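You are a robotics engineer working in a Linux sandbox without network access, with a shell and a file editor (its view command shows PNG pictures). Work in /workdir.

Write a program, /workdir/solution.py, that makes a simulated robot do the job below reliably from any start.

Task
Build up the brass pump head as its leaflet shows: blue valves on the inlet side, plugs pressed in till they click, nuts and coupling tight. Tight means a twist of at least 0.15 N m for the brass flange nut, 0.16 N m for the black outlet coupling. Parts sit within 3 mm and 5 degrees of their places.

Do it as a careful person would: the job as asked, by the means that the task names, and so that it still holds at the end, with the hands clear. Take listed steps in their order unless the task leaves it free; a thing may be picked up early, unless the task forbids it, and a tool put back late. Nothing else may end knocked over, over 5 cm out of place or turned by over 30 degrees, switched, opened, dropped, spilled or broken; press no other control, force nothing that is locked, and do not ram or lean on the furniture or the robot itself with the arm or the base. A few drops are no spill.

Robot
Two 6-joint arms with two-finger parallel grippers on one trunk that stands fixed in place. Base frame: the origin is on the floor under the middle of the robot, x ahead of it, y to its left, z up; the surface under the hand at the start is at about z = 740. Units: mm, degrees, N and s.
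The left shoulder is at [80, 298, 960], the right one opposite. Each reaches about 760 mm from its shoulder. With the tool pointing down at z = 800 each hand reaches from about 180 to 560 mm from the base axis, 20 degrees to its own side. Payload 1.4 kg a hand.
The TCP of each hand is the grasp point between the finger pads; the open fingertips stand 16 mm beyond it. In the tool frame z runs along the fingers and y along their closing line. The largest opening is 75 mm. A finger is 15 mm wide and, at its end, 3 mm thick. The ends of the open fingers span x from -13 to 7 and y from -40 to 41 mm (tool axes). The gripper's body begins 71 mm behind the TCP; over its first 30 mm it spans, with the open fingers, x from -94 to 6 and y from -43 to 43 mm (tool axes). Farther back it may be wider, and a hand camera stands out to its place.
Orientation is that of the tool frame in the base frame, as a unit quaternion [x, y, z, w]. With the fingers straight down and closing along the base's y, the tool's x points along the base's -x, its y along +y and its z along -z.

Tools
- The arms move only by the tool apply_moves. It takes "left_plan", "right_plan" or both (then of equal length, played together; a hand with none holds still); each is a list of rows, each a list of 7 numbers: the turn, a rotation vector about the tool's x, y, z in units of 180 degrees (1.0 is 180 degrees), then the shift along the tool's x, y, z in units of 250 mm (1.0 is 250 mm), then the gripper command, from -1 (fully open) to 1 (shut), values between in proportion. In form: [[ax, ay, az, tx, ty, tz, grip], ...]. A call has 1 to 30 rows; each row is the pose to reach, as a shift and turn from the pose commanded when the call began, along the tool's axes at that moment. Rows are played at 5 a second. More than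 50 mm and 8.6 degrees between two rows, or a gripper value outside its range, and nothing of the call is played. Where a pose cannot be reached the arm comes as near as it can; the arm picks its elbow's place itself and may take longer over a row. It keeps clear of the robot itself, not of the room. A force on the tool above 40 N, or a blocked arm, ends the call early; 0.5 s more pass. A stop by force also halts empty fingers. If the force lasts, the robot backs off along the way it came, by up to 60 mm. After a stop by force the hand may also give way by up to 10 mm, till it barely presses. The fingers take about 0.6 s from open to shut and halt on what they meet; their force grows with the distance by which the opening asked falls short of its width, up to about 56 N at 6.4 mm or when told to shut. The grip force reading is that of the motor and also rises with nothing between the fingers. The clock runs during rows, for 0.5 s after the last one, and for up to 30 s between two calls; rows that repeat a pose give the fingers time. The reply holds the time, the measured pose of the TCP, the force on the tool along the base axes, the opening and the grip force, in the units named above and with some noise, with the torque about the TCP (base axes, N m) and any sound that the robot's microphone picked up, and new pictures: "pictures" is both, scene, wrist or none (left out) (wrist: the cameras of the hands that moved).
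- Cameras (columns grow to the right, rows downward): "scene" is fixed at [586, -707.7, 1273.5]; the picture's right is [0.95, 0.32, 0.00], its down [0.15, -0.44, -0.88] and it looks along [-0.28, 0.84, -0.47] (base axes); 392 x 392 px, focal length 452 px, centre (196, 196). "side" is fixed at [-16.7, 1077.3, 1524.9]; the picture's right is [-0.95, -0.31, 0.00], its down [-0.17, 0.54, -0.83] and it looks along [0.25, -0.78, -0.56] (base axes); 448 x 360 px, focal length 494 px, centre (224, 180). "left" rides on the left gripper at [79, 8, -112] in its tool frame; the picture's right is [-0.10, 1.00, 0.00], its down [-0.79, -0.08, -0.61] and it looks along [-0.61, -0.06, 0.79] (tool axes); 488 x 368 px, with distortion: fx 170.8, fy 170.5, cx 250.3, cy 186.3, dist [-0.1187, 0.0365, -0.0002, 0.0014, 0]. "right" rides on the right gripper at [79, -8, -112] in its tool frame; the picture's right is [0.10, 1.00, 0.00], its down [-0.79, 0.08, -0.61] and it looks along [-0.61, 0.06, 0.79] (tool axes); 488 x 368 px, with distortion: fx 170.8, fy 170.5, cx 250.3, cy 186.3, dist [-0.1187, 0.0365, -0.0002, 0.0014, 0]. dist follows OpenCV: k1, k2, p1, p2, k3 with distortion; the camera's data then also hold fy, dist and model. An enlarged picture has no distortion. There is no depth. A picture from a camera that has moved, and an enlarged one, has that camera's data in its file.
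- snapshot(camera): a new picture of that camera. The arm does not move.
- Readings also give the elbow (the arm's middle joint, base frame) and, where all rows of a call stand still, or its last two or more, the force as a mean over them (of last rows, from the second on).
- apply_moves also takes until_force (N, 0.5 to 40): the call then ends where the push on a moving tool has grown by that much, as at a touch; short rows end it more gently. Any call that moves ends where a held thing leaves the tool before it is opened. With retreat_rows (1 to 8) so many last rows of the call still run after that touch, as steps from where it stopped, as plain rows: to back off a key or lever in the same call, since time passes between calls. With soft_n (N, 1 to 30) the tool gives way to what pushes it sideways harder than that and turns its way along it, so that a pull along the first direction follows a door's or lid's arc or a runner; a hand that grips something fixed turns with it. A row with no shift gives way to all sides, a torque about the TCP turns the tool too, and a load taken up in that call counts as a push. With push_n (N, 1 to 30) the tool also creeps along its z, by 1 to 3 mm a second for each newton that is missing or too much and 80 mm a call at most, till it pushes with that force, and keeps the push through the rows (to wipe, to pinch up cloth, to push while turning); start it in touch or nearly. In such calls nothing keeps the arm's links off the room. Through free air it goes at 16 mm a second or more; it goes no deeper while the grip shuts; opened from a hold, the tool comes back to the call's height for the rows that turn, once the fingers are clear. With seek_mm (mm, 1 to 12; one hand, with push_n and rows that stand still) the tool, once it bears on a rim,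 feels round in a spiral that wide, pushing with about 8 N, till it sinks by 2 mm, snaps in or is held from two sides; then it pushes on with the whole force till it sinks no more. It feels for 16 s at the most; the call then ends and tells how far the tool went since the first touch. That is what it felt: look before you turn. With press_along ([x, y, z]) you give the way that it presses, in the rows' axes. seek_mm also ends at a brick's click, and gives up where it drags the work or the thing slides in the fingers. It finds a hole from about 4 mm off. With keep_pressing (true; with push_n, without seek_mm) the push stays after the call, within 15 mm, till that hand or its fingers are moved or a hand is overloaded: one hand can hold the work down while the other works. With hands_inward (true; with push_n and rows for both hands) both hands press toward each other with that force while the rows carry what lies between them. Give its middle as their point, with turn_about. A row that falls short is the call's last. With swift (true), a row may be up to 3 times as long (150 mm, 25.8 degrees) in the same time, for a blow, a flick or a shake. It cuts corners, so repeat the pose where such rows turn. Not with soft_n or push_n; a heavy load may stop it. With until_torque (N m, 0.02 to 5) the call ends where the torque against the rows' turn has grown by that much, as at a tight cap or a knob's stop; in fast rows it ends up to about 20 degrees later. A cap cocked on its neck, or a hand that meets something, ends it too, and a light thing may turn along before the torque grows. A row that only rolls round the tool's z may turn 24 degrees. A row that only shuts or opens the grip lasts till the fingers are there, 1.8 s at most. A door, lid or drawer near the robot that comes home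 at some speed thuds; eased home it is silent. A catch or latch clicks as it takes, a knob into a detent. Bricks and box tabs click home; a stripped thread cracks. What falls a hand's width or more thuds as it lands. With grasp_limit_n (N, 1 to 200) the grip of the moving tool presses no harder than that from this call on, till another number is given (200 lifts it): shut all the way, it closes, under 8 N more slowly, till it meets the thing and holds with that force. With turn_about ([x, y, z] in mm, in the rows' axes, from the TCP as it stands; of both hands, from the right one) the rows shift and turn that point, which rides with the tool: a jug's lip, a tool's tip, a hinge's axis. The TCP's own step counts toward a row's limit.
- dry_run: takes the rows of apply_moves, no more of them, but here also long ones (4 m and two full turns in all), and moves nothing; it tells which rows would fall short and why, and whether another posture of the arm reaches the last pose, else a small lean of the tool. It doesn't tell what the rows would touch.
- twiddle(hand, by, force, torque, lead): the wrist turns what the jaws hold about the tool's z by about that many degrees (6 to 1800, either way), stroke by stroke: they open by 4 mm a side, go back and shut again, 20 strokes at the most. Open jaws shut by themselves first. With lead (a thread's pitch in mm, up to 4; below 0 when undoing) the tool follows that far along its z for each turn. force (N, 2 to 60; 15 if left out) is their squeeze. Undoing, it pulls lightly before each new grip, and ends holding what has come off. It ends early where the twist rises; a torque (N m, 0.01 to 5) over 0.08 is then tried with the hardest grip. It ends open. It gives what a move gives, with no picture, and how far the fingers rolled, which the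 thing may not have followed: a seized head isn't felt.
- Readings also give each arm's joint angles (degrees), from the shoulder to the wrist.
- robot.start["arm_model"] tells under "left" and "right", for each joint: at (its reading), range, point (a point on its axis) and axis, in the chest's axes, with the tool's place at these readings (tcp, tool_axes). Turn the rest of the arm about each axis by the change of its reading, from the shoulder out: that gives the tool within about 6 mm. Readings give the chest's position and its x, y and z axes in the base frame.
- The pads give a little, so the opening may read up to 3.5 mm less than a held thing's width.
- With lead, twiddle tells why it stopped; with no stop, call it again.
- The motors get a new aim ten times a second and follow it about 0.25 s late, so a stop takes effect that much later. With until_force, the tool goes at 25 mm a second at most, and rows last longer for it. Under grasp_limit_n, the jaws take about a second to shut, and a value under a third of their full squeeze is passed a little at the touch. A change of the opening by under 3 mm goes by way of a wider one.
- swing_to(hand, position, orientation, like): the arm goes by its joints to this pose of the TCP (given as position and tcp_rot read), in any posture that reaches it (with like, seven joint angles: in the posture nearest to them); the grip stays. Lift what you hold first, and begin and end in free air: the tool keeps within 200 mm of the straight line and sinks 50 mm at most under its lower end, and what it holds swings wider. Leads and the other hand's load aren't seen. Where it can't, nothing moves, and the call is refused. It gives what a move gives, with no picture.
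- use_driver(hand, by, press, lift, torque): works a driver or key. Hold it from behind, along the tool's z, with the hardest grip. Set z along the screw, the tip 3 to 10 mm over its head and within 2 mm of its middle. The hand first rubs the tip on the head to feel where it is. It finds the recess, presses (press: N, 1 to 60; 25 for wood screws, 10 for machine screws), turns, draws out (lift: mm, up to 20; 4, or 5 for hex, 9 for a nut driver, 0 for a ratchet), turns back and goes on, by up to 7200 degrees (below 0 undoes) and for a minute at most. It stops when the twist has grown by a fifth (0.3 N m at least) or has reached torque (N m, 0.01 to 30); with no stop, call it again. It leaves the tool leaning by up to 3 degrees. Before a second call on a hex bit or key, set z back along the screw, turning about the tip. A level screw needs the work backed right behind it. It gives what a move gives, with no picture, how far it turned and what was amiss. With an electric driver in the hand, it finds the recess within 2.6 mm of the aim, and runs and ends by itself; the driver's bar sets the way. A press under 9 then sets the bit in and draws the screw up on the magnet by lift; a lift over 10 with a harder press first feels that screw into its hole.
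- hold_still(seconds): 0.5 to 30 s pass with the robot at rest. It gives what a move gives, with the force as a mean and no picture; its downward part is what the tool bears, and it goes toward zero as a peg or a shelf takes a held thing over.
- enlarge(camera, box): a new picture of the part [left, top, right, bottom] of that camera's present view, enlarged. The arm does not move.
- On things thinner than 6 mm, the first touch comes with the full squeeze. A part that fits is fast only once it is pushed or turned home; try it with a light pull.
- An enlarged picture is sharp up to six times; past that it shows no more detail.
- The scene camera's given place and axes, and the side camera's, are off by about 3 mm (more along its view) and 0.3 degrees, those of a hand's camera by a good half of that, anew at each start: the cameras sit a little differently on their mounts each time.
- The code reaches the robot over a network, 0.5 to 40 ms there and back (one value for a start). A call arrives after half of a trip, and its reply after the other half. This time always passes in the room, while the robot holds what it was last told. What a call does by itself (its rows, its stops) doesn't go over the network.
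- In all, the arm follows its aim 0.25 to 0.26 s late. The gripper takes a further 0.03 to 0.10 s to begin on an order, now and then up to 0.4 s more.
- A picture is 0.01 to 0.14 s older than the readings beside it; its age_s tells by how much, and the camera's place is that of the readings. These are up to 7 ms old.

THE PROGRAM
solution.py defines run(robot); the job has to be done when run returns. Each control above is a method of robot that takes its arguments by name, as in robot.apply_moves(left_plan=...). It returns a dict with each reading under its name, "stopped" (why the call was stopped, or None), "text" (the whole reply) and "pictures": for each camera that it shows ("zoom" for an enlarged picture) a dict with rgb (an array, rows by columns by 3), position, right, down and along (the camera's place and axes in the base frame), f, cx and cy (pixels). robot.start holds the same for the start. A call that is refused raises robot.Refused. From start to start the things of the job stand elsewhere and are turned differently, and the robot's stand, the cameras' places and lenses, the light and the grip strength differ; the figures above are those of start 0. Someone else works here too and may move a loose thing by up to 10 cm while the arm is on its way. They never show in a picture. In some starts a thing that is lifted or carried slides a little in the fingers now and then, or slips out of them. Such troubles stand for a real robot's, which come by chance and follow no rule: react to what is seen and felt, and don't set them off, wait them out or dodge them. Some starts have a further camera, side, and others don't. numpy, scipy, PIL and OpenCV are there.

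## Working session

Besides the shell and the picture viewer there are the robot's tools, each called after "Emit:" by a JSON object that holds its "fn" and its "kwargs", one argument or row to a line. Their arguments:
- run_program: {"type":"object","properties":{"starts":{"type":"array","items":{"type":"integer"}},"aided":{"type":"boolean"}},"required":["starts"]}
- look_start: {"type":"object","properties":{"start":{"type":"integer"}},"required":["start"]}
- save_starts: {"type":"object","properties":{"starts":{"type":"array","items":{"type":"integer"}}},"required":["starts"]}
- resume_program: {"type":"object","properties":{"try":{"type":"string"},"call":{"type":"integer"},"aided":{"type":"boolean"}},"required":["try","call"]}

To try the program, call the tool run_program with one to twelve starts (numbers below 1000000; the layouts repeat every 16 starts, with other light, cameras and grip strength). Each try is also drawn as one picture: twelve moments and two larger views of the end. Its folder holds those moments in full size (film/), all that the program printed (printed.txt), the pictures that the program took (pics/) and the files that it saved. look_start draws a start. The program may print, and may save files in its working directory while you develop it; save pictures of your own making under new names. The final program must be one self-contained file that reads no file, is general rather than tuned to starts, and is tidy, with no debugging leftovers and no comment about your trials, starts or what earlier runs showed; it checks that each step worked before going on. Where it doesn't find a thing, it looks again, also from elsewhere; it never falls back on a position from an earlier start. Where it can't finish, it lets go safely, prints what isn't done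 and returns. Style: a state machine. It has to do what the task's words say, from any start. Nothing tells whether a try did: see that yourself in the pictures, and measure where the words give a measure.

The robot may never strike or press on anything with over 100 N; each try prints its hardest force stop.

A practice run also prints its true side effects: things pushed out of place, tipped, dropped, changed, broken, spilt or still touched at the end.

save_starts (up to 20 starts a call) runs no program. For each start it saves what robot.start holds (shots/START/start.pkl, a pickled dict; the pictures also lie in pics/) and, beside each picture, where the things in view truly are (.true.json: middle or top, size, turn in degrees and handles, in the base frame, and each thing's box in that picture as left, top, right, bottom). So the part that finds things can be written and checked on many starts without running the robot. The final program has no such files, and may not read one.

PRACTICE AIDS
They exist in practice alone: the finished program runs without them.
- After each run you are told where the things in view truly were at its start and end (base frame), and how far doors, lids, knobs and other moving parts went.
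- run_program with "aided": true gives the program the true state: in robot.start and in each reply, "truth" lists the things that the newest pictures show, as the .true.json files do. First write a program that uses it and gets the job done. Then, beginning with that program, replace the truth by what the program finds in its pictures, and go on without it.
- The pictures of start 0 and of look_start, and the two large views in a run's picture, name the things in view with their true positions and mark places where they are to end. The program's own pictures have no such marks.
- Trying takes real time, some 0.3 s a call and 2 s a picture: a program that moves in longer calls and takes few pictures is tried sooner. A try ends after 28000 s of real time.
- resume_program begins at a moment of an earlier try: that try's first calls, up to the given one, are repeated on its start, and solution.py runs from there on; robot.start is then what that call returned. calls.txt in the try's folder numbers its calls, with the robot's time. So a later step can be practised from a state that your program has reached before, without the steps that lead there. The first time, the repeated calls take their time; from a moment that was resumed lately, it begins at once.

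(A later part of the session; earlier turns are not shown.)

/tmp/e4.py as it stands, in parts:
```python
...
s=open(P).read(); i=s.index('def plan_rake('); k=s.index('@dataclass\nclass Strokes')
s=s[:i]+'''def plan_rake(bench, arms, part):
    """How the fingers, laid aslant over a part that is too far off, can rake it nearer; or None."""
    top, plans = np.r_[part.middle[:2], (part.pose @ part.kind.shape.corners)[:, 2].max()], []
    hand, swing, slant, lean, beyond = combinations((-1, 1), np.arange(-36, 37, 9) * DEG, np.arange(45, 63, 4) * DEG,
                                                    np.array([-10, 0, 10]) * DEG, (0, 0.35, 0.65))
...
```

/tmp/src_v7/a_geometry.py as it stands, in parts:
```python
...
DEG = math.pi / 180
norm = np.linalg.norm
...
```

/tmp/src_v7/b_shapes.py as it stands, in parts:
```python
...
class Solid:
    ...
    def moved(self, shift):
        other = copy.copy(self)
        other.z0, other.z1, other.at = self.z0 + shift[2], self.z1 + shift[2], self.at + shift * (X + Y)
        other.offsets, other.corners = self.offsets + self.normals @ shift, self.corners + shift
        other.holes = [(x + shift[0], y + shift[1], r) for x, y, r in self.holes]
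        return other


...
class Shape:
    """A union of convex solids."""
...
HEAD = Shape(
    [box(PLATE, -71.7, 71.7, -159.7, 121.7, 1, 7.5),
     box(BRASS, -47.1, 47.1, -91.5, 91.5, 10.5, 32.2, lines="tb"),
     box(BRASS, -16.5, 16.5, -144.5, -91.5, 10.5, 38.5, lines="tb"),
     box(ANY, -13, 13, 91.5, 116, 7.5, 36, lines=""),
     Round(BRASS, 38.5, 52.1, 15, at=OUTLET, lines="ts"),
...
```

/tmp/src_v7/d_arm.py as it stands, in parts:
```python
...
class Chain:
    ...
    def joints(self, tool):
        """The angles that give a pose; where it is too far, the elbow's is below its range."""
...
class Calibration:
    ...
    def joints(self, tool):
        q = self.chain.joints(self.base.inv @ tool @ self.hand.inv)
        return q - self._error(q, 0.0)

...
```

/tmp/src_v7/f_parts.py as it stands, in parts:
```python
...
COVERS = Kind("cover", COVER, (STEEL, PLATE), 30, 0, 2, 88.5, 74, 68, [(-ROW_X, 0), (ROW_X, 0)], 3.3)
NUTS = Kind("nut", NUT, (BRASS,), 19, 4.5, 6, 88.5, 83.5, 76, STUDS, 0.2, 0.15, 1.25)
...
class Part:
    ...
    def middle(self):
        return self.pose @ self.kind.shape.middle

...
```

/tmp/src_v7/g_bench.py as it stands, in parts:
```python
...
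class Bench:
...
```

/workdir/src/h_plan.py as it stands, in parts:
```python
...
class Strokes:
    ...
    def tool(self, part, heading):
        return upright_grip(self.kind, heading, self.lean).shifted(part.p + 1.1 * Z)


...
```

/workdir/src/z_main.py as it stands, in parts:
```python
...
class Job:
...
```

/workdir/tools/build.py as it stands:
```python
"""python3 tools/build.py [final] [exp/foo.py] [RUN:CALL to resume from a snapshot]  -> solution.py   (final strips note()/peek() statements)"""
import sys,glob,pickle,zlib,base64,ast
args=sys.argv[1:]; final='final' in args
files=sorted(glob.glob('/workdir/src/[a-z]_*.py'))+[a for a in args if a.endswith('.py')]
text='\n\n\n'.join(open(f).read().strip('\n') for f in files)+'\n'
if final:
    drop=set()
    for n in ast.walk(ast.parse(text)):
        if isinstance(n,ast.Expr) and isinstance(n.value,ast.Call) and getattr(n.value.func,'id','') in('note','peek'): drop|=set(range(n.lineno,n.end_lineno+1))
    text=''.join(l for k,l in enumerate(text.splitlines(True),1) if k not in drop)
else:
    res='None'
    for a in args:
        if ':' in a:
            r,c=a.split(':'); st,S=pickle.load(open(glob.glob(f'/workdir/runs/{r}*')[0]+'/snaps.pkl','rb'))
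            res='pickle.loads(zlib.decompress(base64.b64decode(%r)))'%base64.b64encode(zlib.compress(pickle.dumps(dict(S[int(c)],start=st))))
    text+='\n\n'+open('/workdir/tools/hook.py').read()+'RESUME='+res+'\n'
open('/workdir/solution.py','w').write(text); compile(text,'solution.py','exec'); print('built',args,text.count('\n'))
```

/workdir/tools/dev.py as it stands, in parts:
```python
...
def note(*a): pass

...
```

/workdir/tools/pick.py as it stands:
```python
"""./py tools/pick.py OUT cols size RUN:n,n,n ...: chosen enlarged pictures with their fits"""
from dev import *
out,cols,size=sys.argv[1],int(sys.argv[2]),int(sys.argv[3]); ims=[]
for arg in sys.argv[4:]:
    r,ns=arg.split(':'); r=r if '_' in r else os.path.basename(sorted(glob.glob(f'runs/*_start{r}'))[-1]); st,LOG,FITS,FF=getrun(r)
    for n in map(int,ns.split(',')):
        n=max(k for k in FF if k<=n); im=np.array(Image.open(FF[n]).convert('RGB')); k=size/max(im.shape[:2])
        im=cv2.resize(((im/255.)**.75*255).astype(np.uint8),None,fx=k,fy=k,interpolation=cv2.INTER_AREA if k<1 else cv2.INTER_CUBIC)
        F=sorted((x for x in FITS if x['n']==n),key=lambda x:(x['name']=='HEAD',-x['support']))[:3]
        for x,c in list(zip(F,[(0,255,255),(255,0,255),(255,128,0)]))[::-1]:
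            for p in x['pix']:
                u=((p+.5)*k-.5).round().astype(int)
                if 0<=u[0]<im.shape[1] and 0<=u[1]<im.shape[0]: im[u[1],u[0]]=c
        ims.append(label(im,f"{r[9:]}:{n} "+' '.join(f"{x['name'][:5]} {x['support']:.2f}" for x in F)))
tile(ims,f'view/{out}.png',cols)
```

```bash
cd /workdir && cat > exp/x12.py <<'E'
CAP=330
_init=Job.__init__
def _i(j,r):
    _init(j,r); j.steps=[s for s in j.steps if s.kind is NUTS]
Job.__init__=_i
_FULL=Shape(HEAD.solids+[s.moved(np.r_[p,k.seat]) for k in (COVERS,NUTS) for p in k.places for s in k.shape.solids])
_things=Bench.things
def _t(b,but=None):
    r=_things(b,but); r[1]=(_FULL,b.head); return r
Bench.things=_t
_plans=Job.plans
def _p(j,parts):
    if not hasattr(j,'far'): j.far=max(parts,key=lambda p:p.middle[0]).middle
    part=min(parts,key=lambda p:norm(p.middle-j.far),default=None)
    if part: j.far=part.middle
    for p in _plans(j,[part] if part else []):
        if p and p.track is not None: note('  rake',p.cost,np.degrees(p.arm.calibration.joints(p.tool)).round(),180-p.tool.tilt/DEG,p.track[-1])
        yield p
Job.plans=_p
def _c(j): print('got it'); return None
Job.carry=_c
E
python3 tools/build.py exp/x12.py
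```

```text
built ['exp/x12.py'] 2236
```

Emit:
{"fn": "run_program", "kwargs": {
  "starts": [8,24,40,56,72,88,104,120,136]
}}

```text
start 8: the program ran to its end; ended at 253 s after 166 calls; force stops 0; side effects: ph nut2 is still touched; picture: runs/026_start8/film.png
truly, at the start (base frame, mm): blue check valve middle [315.0, -8.0, 755.0], turned 14.0 degrees; blue check valve middle [316.0, 265.0, 755.0], turned -114.0 degrees; blue check valve middle [356.0, -47.0, 755.0], turned 11.0 degrees; black valve cover middle [426.0, -44.0, 756.0], turned -45.0 degrees; red check valve middle [545.0, 351.0, 755.0], turned -156.0 degrees; red check valve middle [486.0, 368.0, 755.0], turned 133.0 degrees; red check valve middle [520.0, 298.0, 755.0], turned -172.0 degrees; black valve cover middle [470.0, 1.0, 756.0], turned -45.0 degrees; large jetter middle [612.0, -115.0, 753.0], turned 167.0 degrees; valve plug middle [386.0, 227.0, 750.0], turned 11.0 degrees; valve plug middle [351.0, 354.0, 750.0], turned -72.0 degrees; valve plug middle [412.0, 343.0, 750.0], turned -145.0 degrees; brass flange nut middle [660.0, -215.0, 747.0], turned 41.0 degrees; brass flange nut middle [503.0, -154.0, 747.0], turned 20.0 degrees; valve plug middle [377.0, 88.0, 750.0], turned -105.0 degrees; valve plug middle [266.0, 167.0, 750.0], turned -139.0 degrees
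truly, at the end (base frame, mm): blue check valve middle [315.0, -8.0, 755.0], turned 14.0 degrees; blue check valve middle [316.0, 265.0, 755.0], turned -114.0 degrees; blue check valve middle [356.0, -47.0, 755.0], turned 11.0 degrees; black valve cover middle [426.0, -44.0, 756.0], turned -45.0 degrees; red check valve middle [545.0, 351.0, 755.0], turned -156.0 degrees; red check valve middle [486.0, 368.0, 755.0], turned 133.0 degrees; red check valve middle [520.0, 298.0, 755.0], turned -172.0 degrees; black valve cover middle [470.0, 1.0, 756.0], turned -45.0 degrees; large jetter middle [611.0, -124.0, 753.0], turned 168.0 degrees; valve plug middle [386.0, 227.0, 750.0], turned 11.0 degrees; valve plug middle [351.0, 354.0, 750.0], turned -72.0 degrees; valve plug middle [412.0, 343.0, 750.0], turned -145.0 degrees; brass flange nut middle [660.0, -215.0, 747.0], turned 41.0 degrees; brass flange nut middle [503.0, -154.0, 747.0], turned 20.0 degrees; valve plug middle [377.0, 88.0, 750.0], turned -105.0 degrees; valve plug middle [266.0, 167.0, 750.0], turned -139.0 degrees
got it
calls 166 sim 253 real 518 cpu 113

start 24: the program ran to its end; ended at 208 s after 135 calls; force stops 0; side effects: ph nut2 is still touched; picture: runs/026_start24/film.png
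truly, at the start (base frame, mm): blue check valve middle [315.0, -8.0, 755.0], turned 14.0 degrees; blue check valve middle [316.0, 265.0, 755.0], turned -114.0 degrees; blue check valve middle [356.0, -47.0, 755.0], turned 11.0 degrees; black valve cover middle [426.0, -44.0, 756.0], turned -45.0 degrees; red check valve middle [545.0, 351.0, 755.0], turned -156.0 degrees; red check valve middle [486.0, 368.0, 755.0], turned 133.0 degrees; red check valve middle [520.0, 298.0, 755.0], turned -172.0 degrees; black valve cover middle [470.0, 1.0, 756.0], turned -45.0 degrees; large jetter middle [612.0, -115.0, 753.0], turned 167.0 degrees; valve plug middle [386.0, 227.0, 750.0], turned 11.0 degrees; valve plug middle [351.0, 354.0, 750.0], turned -72.0 degrees; valve plug middle [412.0, 343.0, 750.0], turned -145.0 degrees; brass flange nut middle [660.0, -215.0, 747.0], turned 41.0 degrees; brass flange nut middle [503.0, -154.0, 747.0], turned 20.0 degrees; valve plug middle [377.0, 88.0, 750.0], turned -105.0 degrees; valve plug middle [266.0, 167.0, 750.0], turned -139.0 degrees
truly, at the end (base frame, mm): blue check valve middle [315.0, -8.0, 755.0], turned 14.0 degrees; blue check valve middle [316.0, 265.0, 755.0], turned -114.0 degrees; blue check valve middle [356.0, -47.0, 755.0], turned 11.0 degrees; black valve cover middle [426.0, -44.0, 756.0], turned -45.0 degrees; red check valve middle [545.0, 351.0, 755.0], turned -156.0 degrees; red check valve middle [486.0, 368.0, 755.0], turned 133.0 degrees; red check valve middle [520.0, 298.0, 755.0], turned -172.0 degrees; black valve cover middle [470.0, 1.0, 756.0], turned -45.0 degrees; large jetter middle [611.0, -118.0, 753.0], turned 167.0 degrees; valve plug middle [386.0, 227.0, 750.0], turned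 11.0 degrees; valve plug middle [351.0, 354.0, 750.0], turned -72.0 degrees; valve plug middle [412.0, 343.0, 750.0], turned -145.0 degrees; brass flange nut middle [660.0, -215.0, 747.0], turned 41.0 degrees; brass flange nut middle [503.0, -154.0, 747.0], turned 20.0 degrees; valve plug middle [377.0, 88.0, 750.0], turned -105.0 degrees; valve plug middle [266.0, 167.0, 750.0], turned -139.0 degrees
got it
calls 135 sim 207 real 459 cpu 91

start 40: the program ran to its end; ended at 210 s after 149 calls; force stops 0; side effects: ph nut2 is still touched; picture: runs/026_start40/film.png
truly, at the start (base frame, mm): blue check valve middle [315.0, -8.0, 755.0], turned 14.0 degrees; blue check valve middle [316.0, 265.0, 755.0], turned -114.0 degrees; blue check valve middle [356.0, -47.0, 755.0], turned 11.0 degrees; black valve cover middle [426.0, -44.0, 756.0], turned -45.0 degrees; red check valve middle [545.0, 351.0, 755.0], turned -156.0 degrees; red check valve middle [486.0, 368.0, 755.0], turned 133.0 degrees; red check valve middle [520.0, 298.0, 755.0], turned -172.0 degrees; black valve cover middle [470.0, 1.0, 756.0], turned -45.0 degrees; large jetter middle [612.0, -115.0, 753.0], turned 167.0 degrees; valve plug middle [386.0, 227.0, 750.0], turned 11.0 degrees; valve plug middle [351.0, 354.0, 750.0], turned -72.0 degrees; valve plug middle [412.0, 343.0, 750.0], turned -145.0 degrees; brass flange nut middle [660.0, -215.0, 747.0], turned 41.0 degrees; brass flange nut middle [503.0, -154.0, 747.0], turned 20.0 degrees; valve plug middle [377.0, 88.0, 750.0], turned -105.0 degrees; valve plug middle [266.0, 167.0, 750.0], turned -139.0 degrees
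truly, at the end (base frame, mm): blue check valve middle [315.0, -8.0, 755.0], turned 14.0 degrees; blue check valve middle [316.0, 265.0, 755.0], turned -114.0 degrees; blue check valve middle [356.0, -47.0, 755.0], turned 11.0 degrees; black valve cover middle [425.0, -45.0, 756.0], turned -47.0 degrees; red check valve middle [545.0, 351.0, 755.0], turned -156.0 degrees; red check valve middle [486.0, 368.0, 755.0], turned 133.0 degrees; red check valve middle [520.0, 298.0, 755.0], turned -172.0 degrees; black valve cover middle [453.0, -3.0, 756.0], turned -60.0 degrees; large jetter middle [598.0, -130.0, 748.0], turned 13.0 degrees; valve plug middle [386.0, 227.0, 750.0], turned 11.0 degrees; valve plug middle [351.0, 354.0, 750.0], turned -72.0 degrees; valve plug middle [412.0, 343.0, 750.0], turned -145.0 degrees; brass flange nut middle [660.0, -215.0, 747.0], turned 41.0 degrees; brass flange nut middle [503.0, -154.0, 747.0], turned 20.0 degrees; valve plug middle [377.0, 88.0, 750.0], turned -105.0 degrees; valve plug middle [266.0, 167.0, 750.0], turned -139.0 degrees
got it
calls 149 sim 210 real 461 cpu 88

start 56: the program ran to its end; ended at 340 s after 231 calls; force stops 0; side effects: none; picture: runs/026_start56/film.png
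truly, at the start (base frame, mm): blue check valve middle [315.0, -8.0, 755.0], turned 14.0 degrees; blue check valve middle [316.0, 265.0, 755.0], turned -114.0 degrees; blue check valve middle [356.0, -47.0, 755.0], turned 11.0 degrees; black valve cover middle [426.0, -44.0, 756.0], turned -45.0 degrees; red check valve middle [545.0, 351.0, 755.0], turned -156.0 degrees; red check valve middle [486.0, 368.0, 755.0], turned 133.0 degrees; red check valve middle [520.0, 298.0, 755.0], turned -172.0 degrees; black valve cover middle [470.0, 1.0, 756.0], turned -45.0 degrees; large jetter middle [612.0, -115.0, 753.0], turned 167.0 degrees; valve plug middle [386.0, 227.0, 750.0], turned 11.0 degrees; valve plug middle [351.0, 354.0, 750.0], turned -72.0 degrees; valve plug middle [412.0, 343.0, 750.0], turned -145.0 degrees; brass flange nut middle [660.0, -215.0, 747.0], turned 41.0 degrees; brass flange nut middle [503.0, -154.0, 747.0], turned 20.0 degrees; valve plug middle [377.0, 88.0, 750.0], turned -105.0 degrees; valve plug middle [266.0, 167.0, 750.0], turned -139.0 degrees
truly, at the end (base frame, mm): blue check valve middle [315.0, -8.0, 755.0], turned 14.0 degrees; blue check valve middle [316.0, 265.0, 755.0], turned -114.0 degrees; blue check valve middle [356.0, -47.0, 755.0], turned 11.0 degrees; black valve cover middle [426.0, -44.0, 756.0], turned -45.0 degrees; red check valve middle [545.0, 351.0, 755.0], turned -156.0 degrees; red check valve middle [486.0, 368.0, 755.0], turned 133.0 degrees; red check valve middle [520.0, 298.0, 755.0], turned -172.0 degrees; black valve cover middle [470.0, 1.0, 756.0], turned -45.0 degrees; large jetter middle [612.0, -115.0, 753.0], turned 167.0 degrees; valve plug middle [386.0, 227.0, 750.0], turned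 11.0 degrees; valve plug middle [351.0, 354.0, 750.0], turned -72.0 degrees; valve plug middle [412.0, 343.0, 750.0], turned -145.0 degrees; brass flange nut middle [660.0, -215.0, 747.0], turned 41.0 degrees; brass flange nut middle [503.0, -154.0, 747.0], turned 20.0 degrees; valve plug middle [377.0, 88.0, 750.0], turned -105.0 degrees; valve plug middle [266.0, 167.0, 750.0], turned -139.0 degrees
Not done: 4 x nut
calls 231 sim 340 real 630 cpu 119

start 72: the program ran to its end; ended at 172 s after 126 calls; force stops 0; side effects: ph nut2 is still touched; picture: runs/026_start72/film.png
truly, at the start (base frame, mm): blue check valve middle [315.0, -8.0, 755.0], turned 14.0 degrees; blue check valve middle [316.0, 265.0, 755.0], turned -114.0 degrees; blue check valve middle [356.0, -47.0, 755.0], turned 11.0 degrees; black valve cover middle [426.0, -44.0, 756.0], turned -45.0 degrees; red check valve middle [545.0, 351.0, 755.0], turned -156.0 degrees; red check valve middle [486.0, 368.0, 755.0], turned 133.0 degrees; red check valve middle [520.0, 298.0, 755.0], turned -172.0 degrees; black valve cover middle [470.0, 1.0, 756.0], turned -45.0 degrees; large jetter middle [612.0, -115.0, 753.0], turned 167.0 degrees; valve plug middle [386.0, 227.0, 750.0], turned 11.0 degrees; valve plug middle [351.0, 354.0, 750.0], turned -72.0 degrees; valve plug middle [412.0, 343.0, 750.0], turned -145.0 degrees; brass flange nut middle [660.0, -215.0, 747.0], turned 41.0 degrees; brass flange nut middle [503.0, -154.0, 747.0], turned 20.0 degrees; valve plug middle [377.0, 88.0, 750.0], turned -105.0 degrees; valve plug middle [266.0, 167.0, 750.0], turned -139.0 degrees
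truly, at the end (base frame, mm): blue check valve middle [315.0, -8.0, 755.0], turned 14.0 degrees; blue check valve middle [316.0, 265.0, 755.0], turned -114.0 degrees; blue check valve middle [356.0, -47.0, 755.0], turned 11.0 degrees; black valve cover middle [426.0, -44.0, 756.0], turned -45.0 degrees; red check valve middle [545.0, 351.0, 755.0], turned -156.0 degrees; red check valve middle [486.0, 368.0, 755.0], turned 133.0 degrees; red check valve middle [520.0, 298.0, 755.0], turned -172.0 degrees; black valve cover middle [470.0, 1.0, 756.0], turned -45.0 degrees; large jetter middle [612.0, -115.0, 753.0], turned 167.0 degrees; valve plug middle [386.0, 227.0, 750.0], turned 11.0 degrees; valve plug middle [351.0, 354.0, 750.0], turned -72.0 degrees; valve plug middle [412.0, 343.0, 750.0], turned -145.0 degrees; brass flange nut middle [660.0, -215.0, 747.0], turned 41.0 degrees; brass flange nut middle [503.0, -154.0, 747.0], turned 20.0 degrees; valve plug middle [377.0, 88.0, 750.0], turned -105.0 degrees; valve plug middle [266.0, 167.0, 750.0], turned -139.0 degrees
APPROACH: the nut doesn't lie as it did
got it
calls 126 sim 172 real 413 cpu 79

start 88: the program ran to its end; ended at 344 s after 229 calls; force stops 0; side effects: none; picture: runs/026_start88/film.png
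truly, at the start (base frame, mm): blue check valve middle [315.0, -8.0, 755.0], turned 14.0 degrees; blue check valve middle [316.0, 265.0, 755.0], turned -114.0 degrees; blue check valve middle [356.0, -47.0, 755.0], turned 11.0 degrees; black valve cover middle [426.0, -44.0, 756.0], turned -45.0 degrees; red check valve middle [545.0, 351.0, 755.0], turned -156.0 degrees; red check valve middle [486.0, 368.0, 755.0], turned 133.0 degrees; red check valve middle [520.0, 298.0, 755.0], turned -172.0 degrees; black valve cover middle [470.0, 1.0, 756.0], turned -45.0 degrees; large jetter middle [612.0, -115.0, 753.0], turned 167.0 degrees; valve plug middle [386.0, 227.0, 750.0], turned 11.0 degrees; valve plug middle [351.0, 354.0, 750.0], turned -72.0 degrees; valve plug middle [412.0, 343.0, 750.0], turned -145.0 degrees; brass flange nut middle [660.0, -215.0, 747.0], turned 41.0 degrees; brass flange nut middle [503.0, -154.0, 747.0], turned 20.0 degrees; valve plug middle [377.0, 88.0, 750.0], turned -105.0 degrees; valve plug middle [266.0, 167.0, 750.0], turned -139.0 degrees
truly, at the end (base frame, mm): blue check valve middle [315.0, -8.0, 755.0], turned 14.0 degrees; blue check valve middle [316.0, 265.0, 755.0], turned -114.0 degrees; blue check valve middle [356.0, -47.0, 755.0], turned 11.0 degrees; black valve cover middle [426.0, -44.0, 756.0], turned -45.0 degrees; red check valve middle [545.0, 351.0, 755.0], turned -156.0 degrees; red check valve middle [486.0, 368.0, 755.0], turned 133.0 degrees; red check valve middle [520.0, 298.0, 755.0], turned -172.0 degrees; black valve cover middle [470.0, 1.0, 756.0], turned -45.0 degrees; large jetter middle [612.0, -115.0, 753.0], turned 167.0 degrees; valve plug middle [386.0, 227.0, 750.0], turned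 11.0 degrees; valve plug middle [351.0, 354.0, 750.0], turned -72.0 degrees; valve plug middle [412.0, 343.0, 750.0], turned -145.0 degrees; brass flange nut middle [660.0, -215.0, 747.0], turned 41.0 degrees; brass flange nut middle [503.0, -154.0, 747.0], turned 20.0 degrees; valve plug middle [377.0, 88.0, 750.0], turned -105.0 degrees; valve plug middle [266.0, 167.0, 750.0], turned -139.0 degrees
Not done: 4 x nut
calls 229 sim 344 real 631 cpu 117

start 104: the program ran to its end; ended at 189 s after 127 calls; force stops 0; side effects: ph nut2 is still touched; picture: runs/026_start104/film.png
truly, at the start (base frame, mm): blue check valve middle [315.0, -8.0, 755.0], turned 14.0 degrees; blue check valve middle [316.0, 265.0, 755.0], turned -114.0 degrees; blue check valve middle [356.0, -47.0, 755.0], turned 11.0 degrees; black valve cover middle [426.0, -44.0, 756.0], turned -45.0 degrees; red check valve middle [545.0, 351.0, 755.0], turned -156.0 degrees; red check valve middle [486.0, 368.0, 755.0], turned 133.0 degrees; red check valve middle [520.0, 298.0, 755.0], turned -172.0 degrees; black valve cover middle [470.0, 1.0, 756.0], turned -45.0 degrees; large jetter middle [612.0, -115.0, 753.0], turned 167.0 degrees; valve plug middle [386.0, 227.0, 750.0], turned 11.0 degrees; valve plug middle [351.0, 354.0, 750.0], turned -72.0 degrees; valve plug middle [412.0, 343.0, 750.0], turned -145.0 degrees; brass flange nut middle [660.0, -215.0, 747.0], turned 41.0 degrees; brass flange nut middle [503.0, -154.0, 747.0], turned 20.0 degrees; valve plug middle [377.0, 88.0, 750.0], turned -105.0 degrees; valve plug middle [266.0, 167.0, 750.0], turned -139.0 degrees
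truly, at the end (base frame, mm): blue check valve middle [315.0, -8.0, 755.0], turned 14.0 degrees; blue check valve middle [316.0, 265.0, 755.0], turned -114.0 degrees; blue check valve middle [356.0, -47.0, 755.0], turned 11.0 degrees; black valve cover middle [426.0, -44.0, 756.0], turned -45.0 degrees; red check valve middle [545.0, 351.0, 755.0], turned -156.0 degrees; red check valve middle [486.0, 368.0, 755.0], turned 133.0 degrees; red check valve middle [520.0, 298.0, 755.0], turned -172.0 degrees; black valve cover middle [470.0, 1.0, 756.0], turned -45.0 degrees; large jetter middle [611.0, -117.0, 753.0], turned 168.0 degrees; valve plug middle [386.0, 227.0, 750.0], turned 11.0 degrees; valve plug middle [351.0, 354.0, 750.0], turned -72.0 degrees; valve plug middle [412.0, 343.0, 750.0], turned -145.0 degrees; brass flange nut middle [660.0, -215.0, 747.0], turned 41.0 degrees; brass flange nut middle [503.0, -154.0, 747.0], turned 20.0 degrees; valve plug middle [377.0, 88.0, 750.0], turned -105.0 degrees; valve plug middle [266.0, 167.0, 750.0], turned -139.0 degrees
got it
calls 127 sim 189 real 445 cpu 85

start 120: the program ran to its end; ended at 178 s after 124 calls; force stops 0; side effects: ph nut2 is still touched; picture: runs/026_start120/film.png
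truly, at the start (base frame, mm): blue check valve middle [315.0, -8.0, 755.0], turned 14.0 degrees; blue check valve middle [316.0, 265.0, 755.0], turned -114.0 degrees; blue check valve middle [356.0, -47.0, 755.0], turned 11.0 degrees; black valve cover middle [426.0, -44.0, 756.0], turned -45.0 degrees; red check valve middle [545.0, 351.0, 755.0], turned -156.0 degrees; red check valve middle [486.0, 368.0, 755.0], turned 133.0 degrees; red check valve middle [520.0, 298.0, 755.0], turned -172.0 degrees; black valve cover middle [470.0, 1.0, 756.0], turned -45.0 degrees; large jetter middle [612.0, -115.0, 753.0], turned 167.0 degrees; valve plug middle [386.0, 227.0, 750.0], turned 11.0 degrees; valve plug middle [351.0, 354.0, 750.0], turned -72.0 degrees; valve plug middle [412.0, 343.0, 750.0], turned -145.0 degrees; brass flange nut middle [660.0, -215.0, 747.0], turned 41.0 degrees; brass flange nut middle [503.0, -154.0, 747.0], turned 20.0 degrees; valve plug middle [377.0, 88.0, 750.0], turned -105.0 degrees; valve plug middle [266.0, 167.0, 750.0], turned -139.0 degrees
truly, at the end (base frame, mm): blue check valve middle [315.0, -8.0, 755.0], turned 14.0 degrees; blue check valve middle [316.0, 265.0, 755.0], turned -114.0 degrees; blue check valve middle [356.0, -47.0, 755.0], turned 11.0 degrees; black valve cover middle [426.0, -44.0, 756.0], turned -45.0 degrees; red check valve middle [545.0, 351.0, 755.0], turned -156.0 degrees; red check valve middle [486.0, 368.0, 755.0], turned 133.0 degrees; red check valve middle [520.0, 298.0, 755.0], turned -172.0 degrees; black valve cover middle [470.0, 1.0, 756.0], turned -45.0 degrees; large jetter middle [613.0, -136.0, 748.0], turned 178.0 degrees; valve plug middle [386.0, 227.0, 750.0], turned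 11.0 degrees; valve plug middle [351.0, 354.0, 750.0], turned -72.0 degrees; valve plug middle [412.0, 343.0, 750.0], turned -145.0 degrees; brass flange nut middle [660.0, -215.0, 747.0], turned 41.0 degrees; brass flange nut middle [503.0, -154.0, 747.0], turned 20.0 degrees; valve plug middle [377.0, 88.0, 750.0], turned -105.0 degrees; valve plug middle [266.0, 167.0, 750.0], turned -139.0 degrees
got it
calls 124 sim 178 real 419 cpu 76

start 136: the program ran to its end; ended at 258 s after 175 calls; force stops 0; side effects: ph nut2 is still touched; picture: runs/026_start136/film.png
truly, at the start (base frame, mm): blue check valve middle [315.0, -8.0, 755.0], turned 14.0 degrees; blue check valve middle [316.0, 265.0, 755.0], turned -114.0 degrees; blue check valve middle [356.0, -47.0, 755.0], turned 11.0 degrees; black valve cover middle [426.0, -44.0, 756.0], turned -45.0 degrees; red check valve middle [545.0, 351.0, 755.0], turned -156.0 degrees; red check valve middle [486.0, 368.0, 755.0], turned 133.0 degrees; red check valve middle [520.0, 298.0, 755.0], turned -172.0 degrees; black valve cover middle [470.0, 1.0, 756.0], turned -45.0 degrees; large jetter middle [612.0, -115.0, 753.0], turned 167.0 degrees; valve plug middle [386.0, 227.0, 750.0], turned 11.0 degrees; valve plug middle [351.0, 354.0, 750.0], turned -72.0 degrees; valve plug middle [412.0, 343.0, 750.0], turned -145.0 degrees; brass flange nut middle [660.0, -215.0, 747.0], turned 41.0 degrees; brass flange nut middle [503.0, -154.0, 747.0], turned 20.0 degrees; valve plug middle [377.0, 88.0, 750.0], turned -105.0 degrees; valve plug middle [266.0, 167.0, 750.0], turned -139.0 degrees
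truly, at the end (base frame, mm): blue check valve middle [315.0, -8.0, 755.0], turned 14.0 degrees; blue check valve middle [316.0, 265.0, 755.0], turned -114.0 degrees; blue check valve middle [356.0, -47.0, 755.0], turned 11.0 degrees; black valve cover middle [426.0, -44.0, 756.0], turned -45.0 degrees; red check valve middle [545.0, 351.0, 755.0], turned -156.0 degrees; red check valve middle [486.0, 368.0, 755.0], turned 133.0 degrees; red check valve middle [520.0, 298.0, 755.0], turned -172.0 degrees; black valve cover middle [470.0, 1.0, 756.0], turned -45.0 degrees; large jetter middle [612.0, -119.0, 753.0], turned 167.0 degrees; valve plug middle [386.0, 227.0, 750.0], turned 11.0 degrees; valve plug middle [351.0, 354.0, 750.0], turned -72.0 degrees; valve plug middle [412.0, 343.0, 750.0], turned -145.0 degrees; brass flange nut middle [660.0, -215.0, 747.0], turned 41.0 degrees; brass flange nut middle [503.0, -154.0, 747.0], turned 20.0 degrees; valve plug middle [377.0, 88.0, 750.0], turned -105.0 degrees; valve plug middle [266.0, 167.0, 750.0], turned -139.0 degrees
APPROACH: the nut doesn't lie as it did
got it
calls 175 sim 258 real 540 cpu 100
```

```bash
cd /workdir && for s in 8 24 40 56 72 88 104 120 136; do echo == $s; grep "  rake\|hooked\|dragged\|identify nut\|sight" runs/026_start$s/notes.txt | awk '/identify nut/{n=$6" "$7" t"$10} /  rake/{$1=$2=$3="";r=$0} /hooked/{h=$4" "$5" "$6} /sight/{print "   ",$0} /dragged/{print n,"|",r,"| h",h,"| d",$4,$5,$6} END{print n}'; done; grep -n "hooked" runs/026_start56/notes.txt runs/026_start88/notes.txt runs/026_start120/notes.txt runs/026_start8/notes.txt| cut -c1-60
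```

```text
== 8
[727.5 -33.5 t0 |    9.18 [20. 86. 37. -1. -22. -63.] 64.00 [-55.72 -22.25 0.] | h [-0.85 1.23 2.25] | d [-45.05 -18.77 -3.5]
[684.8 -50.8 t0 |    -1.57 [19. 73. 60. -5. 3. 59.] 56.00 [-55.73 -22.23 0.] | h [-1. -0.52 -0.83] | d [-45.52 -15.25 -3.87]
[642.9 -64.9 t0 |    2.75 [18. 65. 72. -5. -3. 47.] 52.00 [-17.06 -18.27 0.] | h [0.82 1.44 -0.1] | d [-8.74 -3.37 -3.83]
    [114 166s]   sight 0.73 984 [-0.77 0.17 -1.23]
[635.2 -69.2 t0 |    5.77 [18. 64. 70. 2. -3. 46.] 48.00 [-17.09 -18.24 0.] | h [-0.93 -0.79 -2.02] | d [-7.32 -4.55 -3.83]
[629.7 -72. t0 |    9.07 [27. 62. 73. 0. 4. -48.] 48.00 [-41.07 -43.75 0.] | h [-0.1 -1.34 -2.46] | d [-28.74 -29.56 -5.68]
[603.5 -98.2 t0
== 24
[724.7 -29.6 t0 |    6.96 [20. 84. 41. -3. -23. -63.] 64.00 [-55.58 -22.61 0.] | h [-0.73 -1.21 -3.19] | d [-44.6 -16.7 -6.34]
[678. -45.3 t0 |    -1.14 [19. 70. 66. -8. 3. 66.] 56.00 [-36.98 -15.24 0.] | h [-0.21 -0.12 -2.73] | d [-26.49 -9.52 -5.08]
[645.4 -56.6 t0 |    1.06 [18. 66. 65. 4. -3. 46.] 48.00 [-26.98 -29.53 0.] | h [-0.11 0.22 -2.93] | d [-16.22 -14.24 -5.95]
    [119 178s]   sight 0.78 1014 [-0.55 -0.03 -1.1]
[631.2 -71.8 t0
== 40
[728.4 -26. t0 |    15.29 [17. 87. 41. -5. -37. -85.] 68.00 [-24.97 1.18 0.] | h [0.79 0.4 -2.72] | d [-13.17 -4.07 -4.03]
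[708. -29.7 t0 |    -1.25 [18. 79. 50. -5. -3. 63.] 60.00 [-55.37 -23.1 0.] | h [-0.87 -0.18 -0.9] | d [-51.85 -19.5 -17.03]
[708.2 -29.7 t0 |    -2.27 [18. 80. 49. -5. -3. 63.] 60.00 [-55.38 -23.1 0.] | h [-0.86 0.54 -0.59] | d [-46.13 -14.65 -3.4]
[660. -45.8 t0 |    -3.12 [18. 68. 67. -3. -3. 62.] 52.00 [-40.18 -44.56 0.] | h [-1.27 0.8 -1.89] | d [-33.79 -27.45 -4.61]
[628.4 -74.6 t0
== 56
[713.7 -31. t0 |    3.06 [21. 81. 43. 1. -16. -61.] 60.00 [-55.48 -22.83 0.] | h [-2.02 -1.95 -7.22] | d [-49.7 -23.15 -20.48]
[715.5 -28.5 t0 |    4.98 [19. 81. 46. -4. -24. -64.] 64.00 [-55.43 -22.96 0.] | h [-2.11 -0.3 -3.87] | d [-52.69 -18.72 -20.26]
[716.1 -27.4 t0 |    5.10 [19. 82. 45. -4. -24. -64.] 64.00 [-55.41 -23.02 0.] | h [-1.42 -1.55 -4.81] | d [-52.11 -19.49 -20.15]
[717.4 -25.1 t0 |    5.90 [19. 83. 43. -3. -24. -64.] 64.00 [-55.35 -23.15 0.] | h [-0.74 -1.24 -4.28] | d [-51.58 -18.79 -19.83]
[717.4 -25.3 t0 |    5.88 [19. 83. 43. -3. -24. -64.] 64.00 [-55.36 -23.13 0.] | h [-2.33 0.92 -2.23] | d [-53.81 -18.49 -19.57]
[717.9 -25.1 t0 |    6.11 [19. 83. 42. -3. -24. -64.] 64.00 [-55.36 -23.13 0.] | h [-1.24 0.03 -2.7] | d [-52.81 -17.45 -19.56]
[717.8 -24.6 t0 |    6.25 [19. 83. 42. -2. -24. -64.] 64.00 [-55.34 -23.17 0.] | h [-1.93 -1.29 -3.94] | d [-52.25 -19.3 -19.53]
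[717.8 -25.4 t0 |    6.10 [19. 83. 42. -3. -24. -64.] 64.00 [-55.37 -23.11 0.] | h [-0.93 0.1 -4.26] | d [-51.93 -17.82 -19.64]
[718. -25.2 t0 |    6.27 [19. 83. 42. -2. -24. -64.] 64.00 [-55.36 -23.13 0.] | h [-2.68 -1.89 -5.62] | d [-52.63 -18.96 -19.68]
[717.4 -23.2 t0
== 72
    [71 83s]   sight 0.77 937 [0.29 -0.34 -1.3]
[686.6 -95.3 t0 |    -2.84 [14. 69. 63. -0. -3. 54.] 52.00 [-43.82 -40.99 0.] | h [-1.45 0.71 -3.5] | d [-41.03 -26. -18.55]
    [94 119s]   sight 0.77 932 [-0.87 -0.06 -0.87]
[687.5 -94.9 t0 |    -2.84 [13. 69. 64. -1. -3. 62.] 52.00 [-43.81 -41. 0.] | h [-0.15 0.4 -2.71] | d [-35.27 -26.27 -6.84]
[651. -121.8 t0
== 88
[714.7 -34.3 t0 |    4.72 [19. 82. 45. -5. -23. -63.] 64.00 [-55.6 -22.56 0.] | h [-0.93 -1.26 -4.65] | d [-50.94 -19.19 -20.29]
[715.9 -30.8 t0 |    5.45 [20. 83. 44. -4. -23. -63.] 64.00 [-55.51 -22.78 0.] | h [-1.3 -0.01 -3.39] | d [-51.92 -19.38 -19.05]
[716.9 -31.5 t0 |    5.55 [19. 83. 43. -4. -23. -63.] 64.00 [-55.54 -22.7 0.] | h [-0.99 -1.18 -3.05] | d [-50.57 -19.73 -19.17]
[717.5 -31.2 t0 |    5.81 [20. 83. 43. -3. -23. -63.] 64.00 [-55.54 -22.71 0.] | h [-0.02 -1.71 -2.85] | d [-50.12 -20.14 -18.84]
[717.4 -30.9 t0 |    5.86 [20. 83. 43. -3. -23. -63.] 64.00 [-55.53 -22.73 0.] | h [-1.28 0.07 -3.12] | d [-52.63 -19.02 -18.61]
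[717. -30.9 t0 |    5.77 [19. 83. 43. -3. -23. -63.] 64.00 [-55.52 -22.74 0.] | h [-1.68 -1.13 -2.96] | d [-52.47 -19.42 -18.75]
[716.9 -31.1 t0 |    5.75 [19. 83. 43. -3. -23. -63.] 64.00 [-55.53 -22.73 0.] | h [-1.18 -0.03 -2.98] | d [-50.45 -19.36 -18.92]
[716.9 -31.1 t0 |    5.81 [19. 83. 43. -3. -23. -64.] 64.00 [-55.53 -22.73 0.] | h [-0.64 0.24 -2.75] | d [-50.86 -18.06 -18.9]
[717. -30.2 t0 |    6.11 [19. 83. 42. -3. -23. -64.] 64.00 [-55.5 -22.79 0.] | h [-1.07 -1.07 -3.02] | d [-49.9 -18.62 -19.07]
[717. -30.2 t0
== 104
[727. -25.5 t0 |    7.75 [19. 85. 39. -2. -23. -64.] 64.00 [-55.48 -22.84 0.] | h [1.77 -1.35 0.53] | d [-42.86 -18.37 -1.68]
[691.8 -33.2 t0 |    -2.67 [19. 75. 57. -3. 3. 66.] 56.00 [-55.27 -23.35 0.] | h [-0.11 0.12 -0.44] | d [-43.49 -15.19 -3.28]
[646.8 -48.8 t0 |    0.75 [20. 65. 72. -5. 3. 51.] 52.00 [-26.67 -29.81 0.] | h [0.7 -0.19 -0.81] | d [-17.29 -15.65 -3.15]
[630.7 -62.7 t0
== 120
[729.7 -26.6 t0 |    12.09 [20. 87. 35. 0. -22. -63.] 64.00 [-55.55 -22.68 0.] | h [1.46 -0.27 1.22] | d [-42.69 -20.13 -3.51]
[687.1 -43.7 t0 |    -0.92 [19. 73. 59. -4. 3. 59.] 56.00 [-55.54 -22.7 0.] | h [-0.59 0.77 -1.72] | d [-43.42 -14.54 -3.62]
[643.7 -58.9 t0 |    2.21 [18. 66. 66. 4. -2. 46.] 48.00 [-27.05 -29.47 0.] | h [0.96 0.5 -0.69] | d [-17.12 -13.46 -3.33]
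[630.2 -73.9 t0
== 136
[718.6 -28.9 t0 |    2.38 [21. 81. 43. 0. -16. -61.] 60.00 [-55.48 -22.84 0.] | h [-2.52 -1.64 -8.] | d [-49.32 -21.55 -20.5]
    [78 99s]   sight 0.76 914 [0.57 -0.33 1.12]
[721.7 -24. t0 |    5.22 [19. 82. 44. -4. -23. -64.] 64.00 [-55.38 -23.1 0.] | h [-1.92 -1.41 -5.98] | d [-51.65 -18.83 -19.69]
[723.6 -22.2 t0 |    6.29 [19. 83. 42. -3. -23. -64.] 64.00 [-55.35 -23.17 0.] | h [-1.76 -0.03 -3.57] | d [-52.32 -17.71 -19.5]
[723.5 -22. t0 |    6.29 [19. 83. 42. -3. -23. -64.] 64.00 [-55.34 -23.18 0.] | h [-0.94 -1.68 -3.43] | d [-51.68 -19.46 -19.25]
[660.8 -39.4 t0 |    0.61 [19. 67. 67. -2. 2. 58.] 52.00 [-26.53 -29.93 0.] | h [-0.18 1.92 0.66] | d [-21.41 -14.66 -6.45]
[640.5 -55.1 t0
runs/026_start56/notes.txt:16:[71 85s]   hooked [-2.02 -1.95
runs/026_start56/notes.txt:33:[89 114s]   hooked [-2.11 -0.3
runs/026_start56/notes.txt:49:[107 143s]   hooked [-1.42 -1.
runs/026_start56/notes.txt:66:[126 174s]   hooked [-0.74 -1.
runs/026_start56/notes.txt:84:[145 206s]   hooked [-2.33 0.9
runs/026_start56/notes.txt:102:[164 235s]   hooked [-1.24 0.
runs/026_start56/notes.txt:118:[182 264s]   hooked [-1.93 -1
runs/026_start56/notes.txt:135:[201 294s]   hooked [-0.93 0.
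runs/026_start56/notes.txt:151:[219 322s]   hooked [-2.68 -1
runs/026_start88/notes.txt:18:[73 88s]   hooked [-0.93 -1.26
runs/026_start88/notes.txt:36:[92 120s]   hooked [-1.3 -0.01
runs/026_start88/notes.txt:54:[111 152s]   hooked [-0.99 -1.
runs/026_start88/notes.txt:71:[129 182s]   hooked [-0.02 -1.
runs/026_start88/notes.txt:88:[147 211s]   hooked [-1.28 0.0
runs/026_start88/notes.txt:106:[166 241s]   hooked [-1.68 -1
runs/026_start88/notes.txt:123:[184 269s]   hooked [-1.18 -0
runs/026_start88/notes.txt:141:[203 300s]   hooked [-0.64 0.
runs/026_start88/notes.txt:159:[222 331s]   hooked [-1.07 -1
runs/026_start120/notes.txt:17:[71 87s]   hooked [1.46 -0.27
runs/026_start120/notes.txt:34:[89 120s]   hooked [-0.59 0.7
runs/026_start120/notes.txt:51:[107 158s]   hooked [0.96 0.5
runs/026_start8/notes.txt:18:[73 88s]   hooked [-0.85 1.23 2
runs/026_start8/notes.txt:35:[91 122s]   hooked [-1. -0.52 -
runs/026_start8/notes.txt:52:[108 159s]   hooked [0.82 1.44 
runs/026_start8/notes.txt:73:[130 199s]   hooked [-0.93 -0.7
runs/026_start8/notes.txt:92:[149 233s]   hooked [-0.1 -1.34
```

```bash
cd /workdir && sed -n 5,34p runs/026_start88/notes.txt | cut -c1-110; ./py tools/pick.py rk 4 360 026_start88:68,74,87,93 026_start56:72,108 026_start120:67,72,74 026_start8:74,76,109
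```

```text
[63 64s] CHOOSE nut (-27.0, -76.0)
[63 64s]   plan None
[63 64s]   plan None
[63 64s]   rake 4.13 [20. 81. 46. -5. -23. -63.] 64.00 [-55.48 -22.84 0.]
[63 64s] APPROACH
[68 74s]   identify nut 0.76 [714.7 -34.3 746.4] tilt 0 heading -1
[68 74s]   plan None
[68 74s]   plan None
[68 74s]   rake 4.72 [19. 82. 45. -5. -23. -63.] 64.00 [-55.6 -22.56 0.]
[68 74s] DRAG
[70 83s]   trim [-2.57 2.12 -0.] [-0.34 1.76 -0.96 1.21 -0.6 -0.61]
[71 85s]   trim [0.84 -1.27 -0.] [-0.14 0.75 0.01 0.84 -0.69 -0.31]
[72 87s]   trim [0.17 -0.32 -0.] [-0.13 0.77 -0.01 0.5 -0.85 -0.32]
[73 88s]   hooked [-0.93 -1.26 -4.65]
[75 91s]   dragged [-50.94 -19.19 -20.29] [-55.6 -22.56 0.] [-0.21 0.04 2.13 4.87 -0.06 1.13] [9. 3.7 -2.]
[77 93s] SEARCH
[81 97s]   identify coupling 0.47 [741.4 -130. 755.9] tilt 96 heading -38
[82 97s]   identify nut 0.77 [712.5 -30. 746.9] tilt 0 heading 0
[82 97s] CHOOSE nut (-27.0, -76.0)
[82 97s]   plan None
[82 97s]   plan None
[82 97s]   rake 4.33 [20. 81. 46. -5. -23. -63.] 64.00 [-55.44 -22.94 0.]
[82 97s] APPROACH
[87 106s]   identify nut 0.79 [715.9 -30.8 746.6] tilt 0 heading 0
[87 106s]   plan None
[87 106s]   plan None
[87 106s]   rake 5.45 [20. 83. 44. -4. -23. -63.] 64.00 [-55.51 -22.78 0.]
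[87 106s] DRAG
[89 114s]   trim [-3.15 2.22 -0.] [-0.39 1.98 -1.61 1.72 -0.71 -0.8]
[90 116s]   trim [-1.19 -1.79 -0.] [-0.11 1.01 -0.91 1.25 -0.61 -0.32]
```

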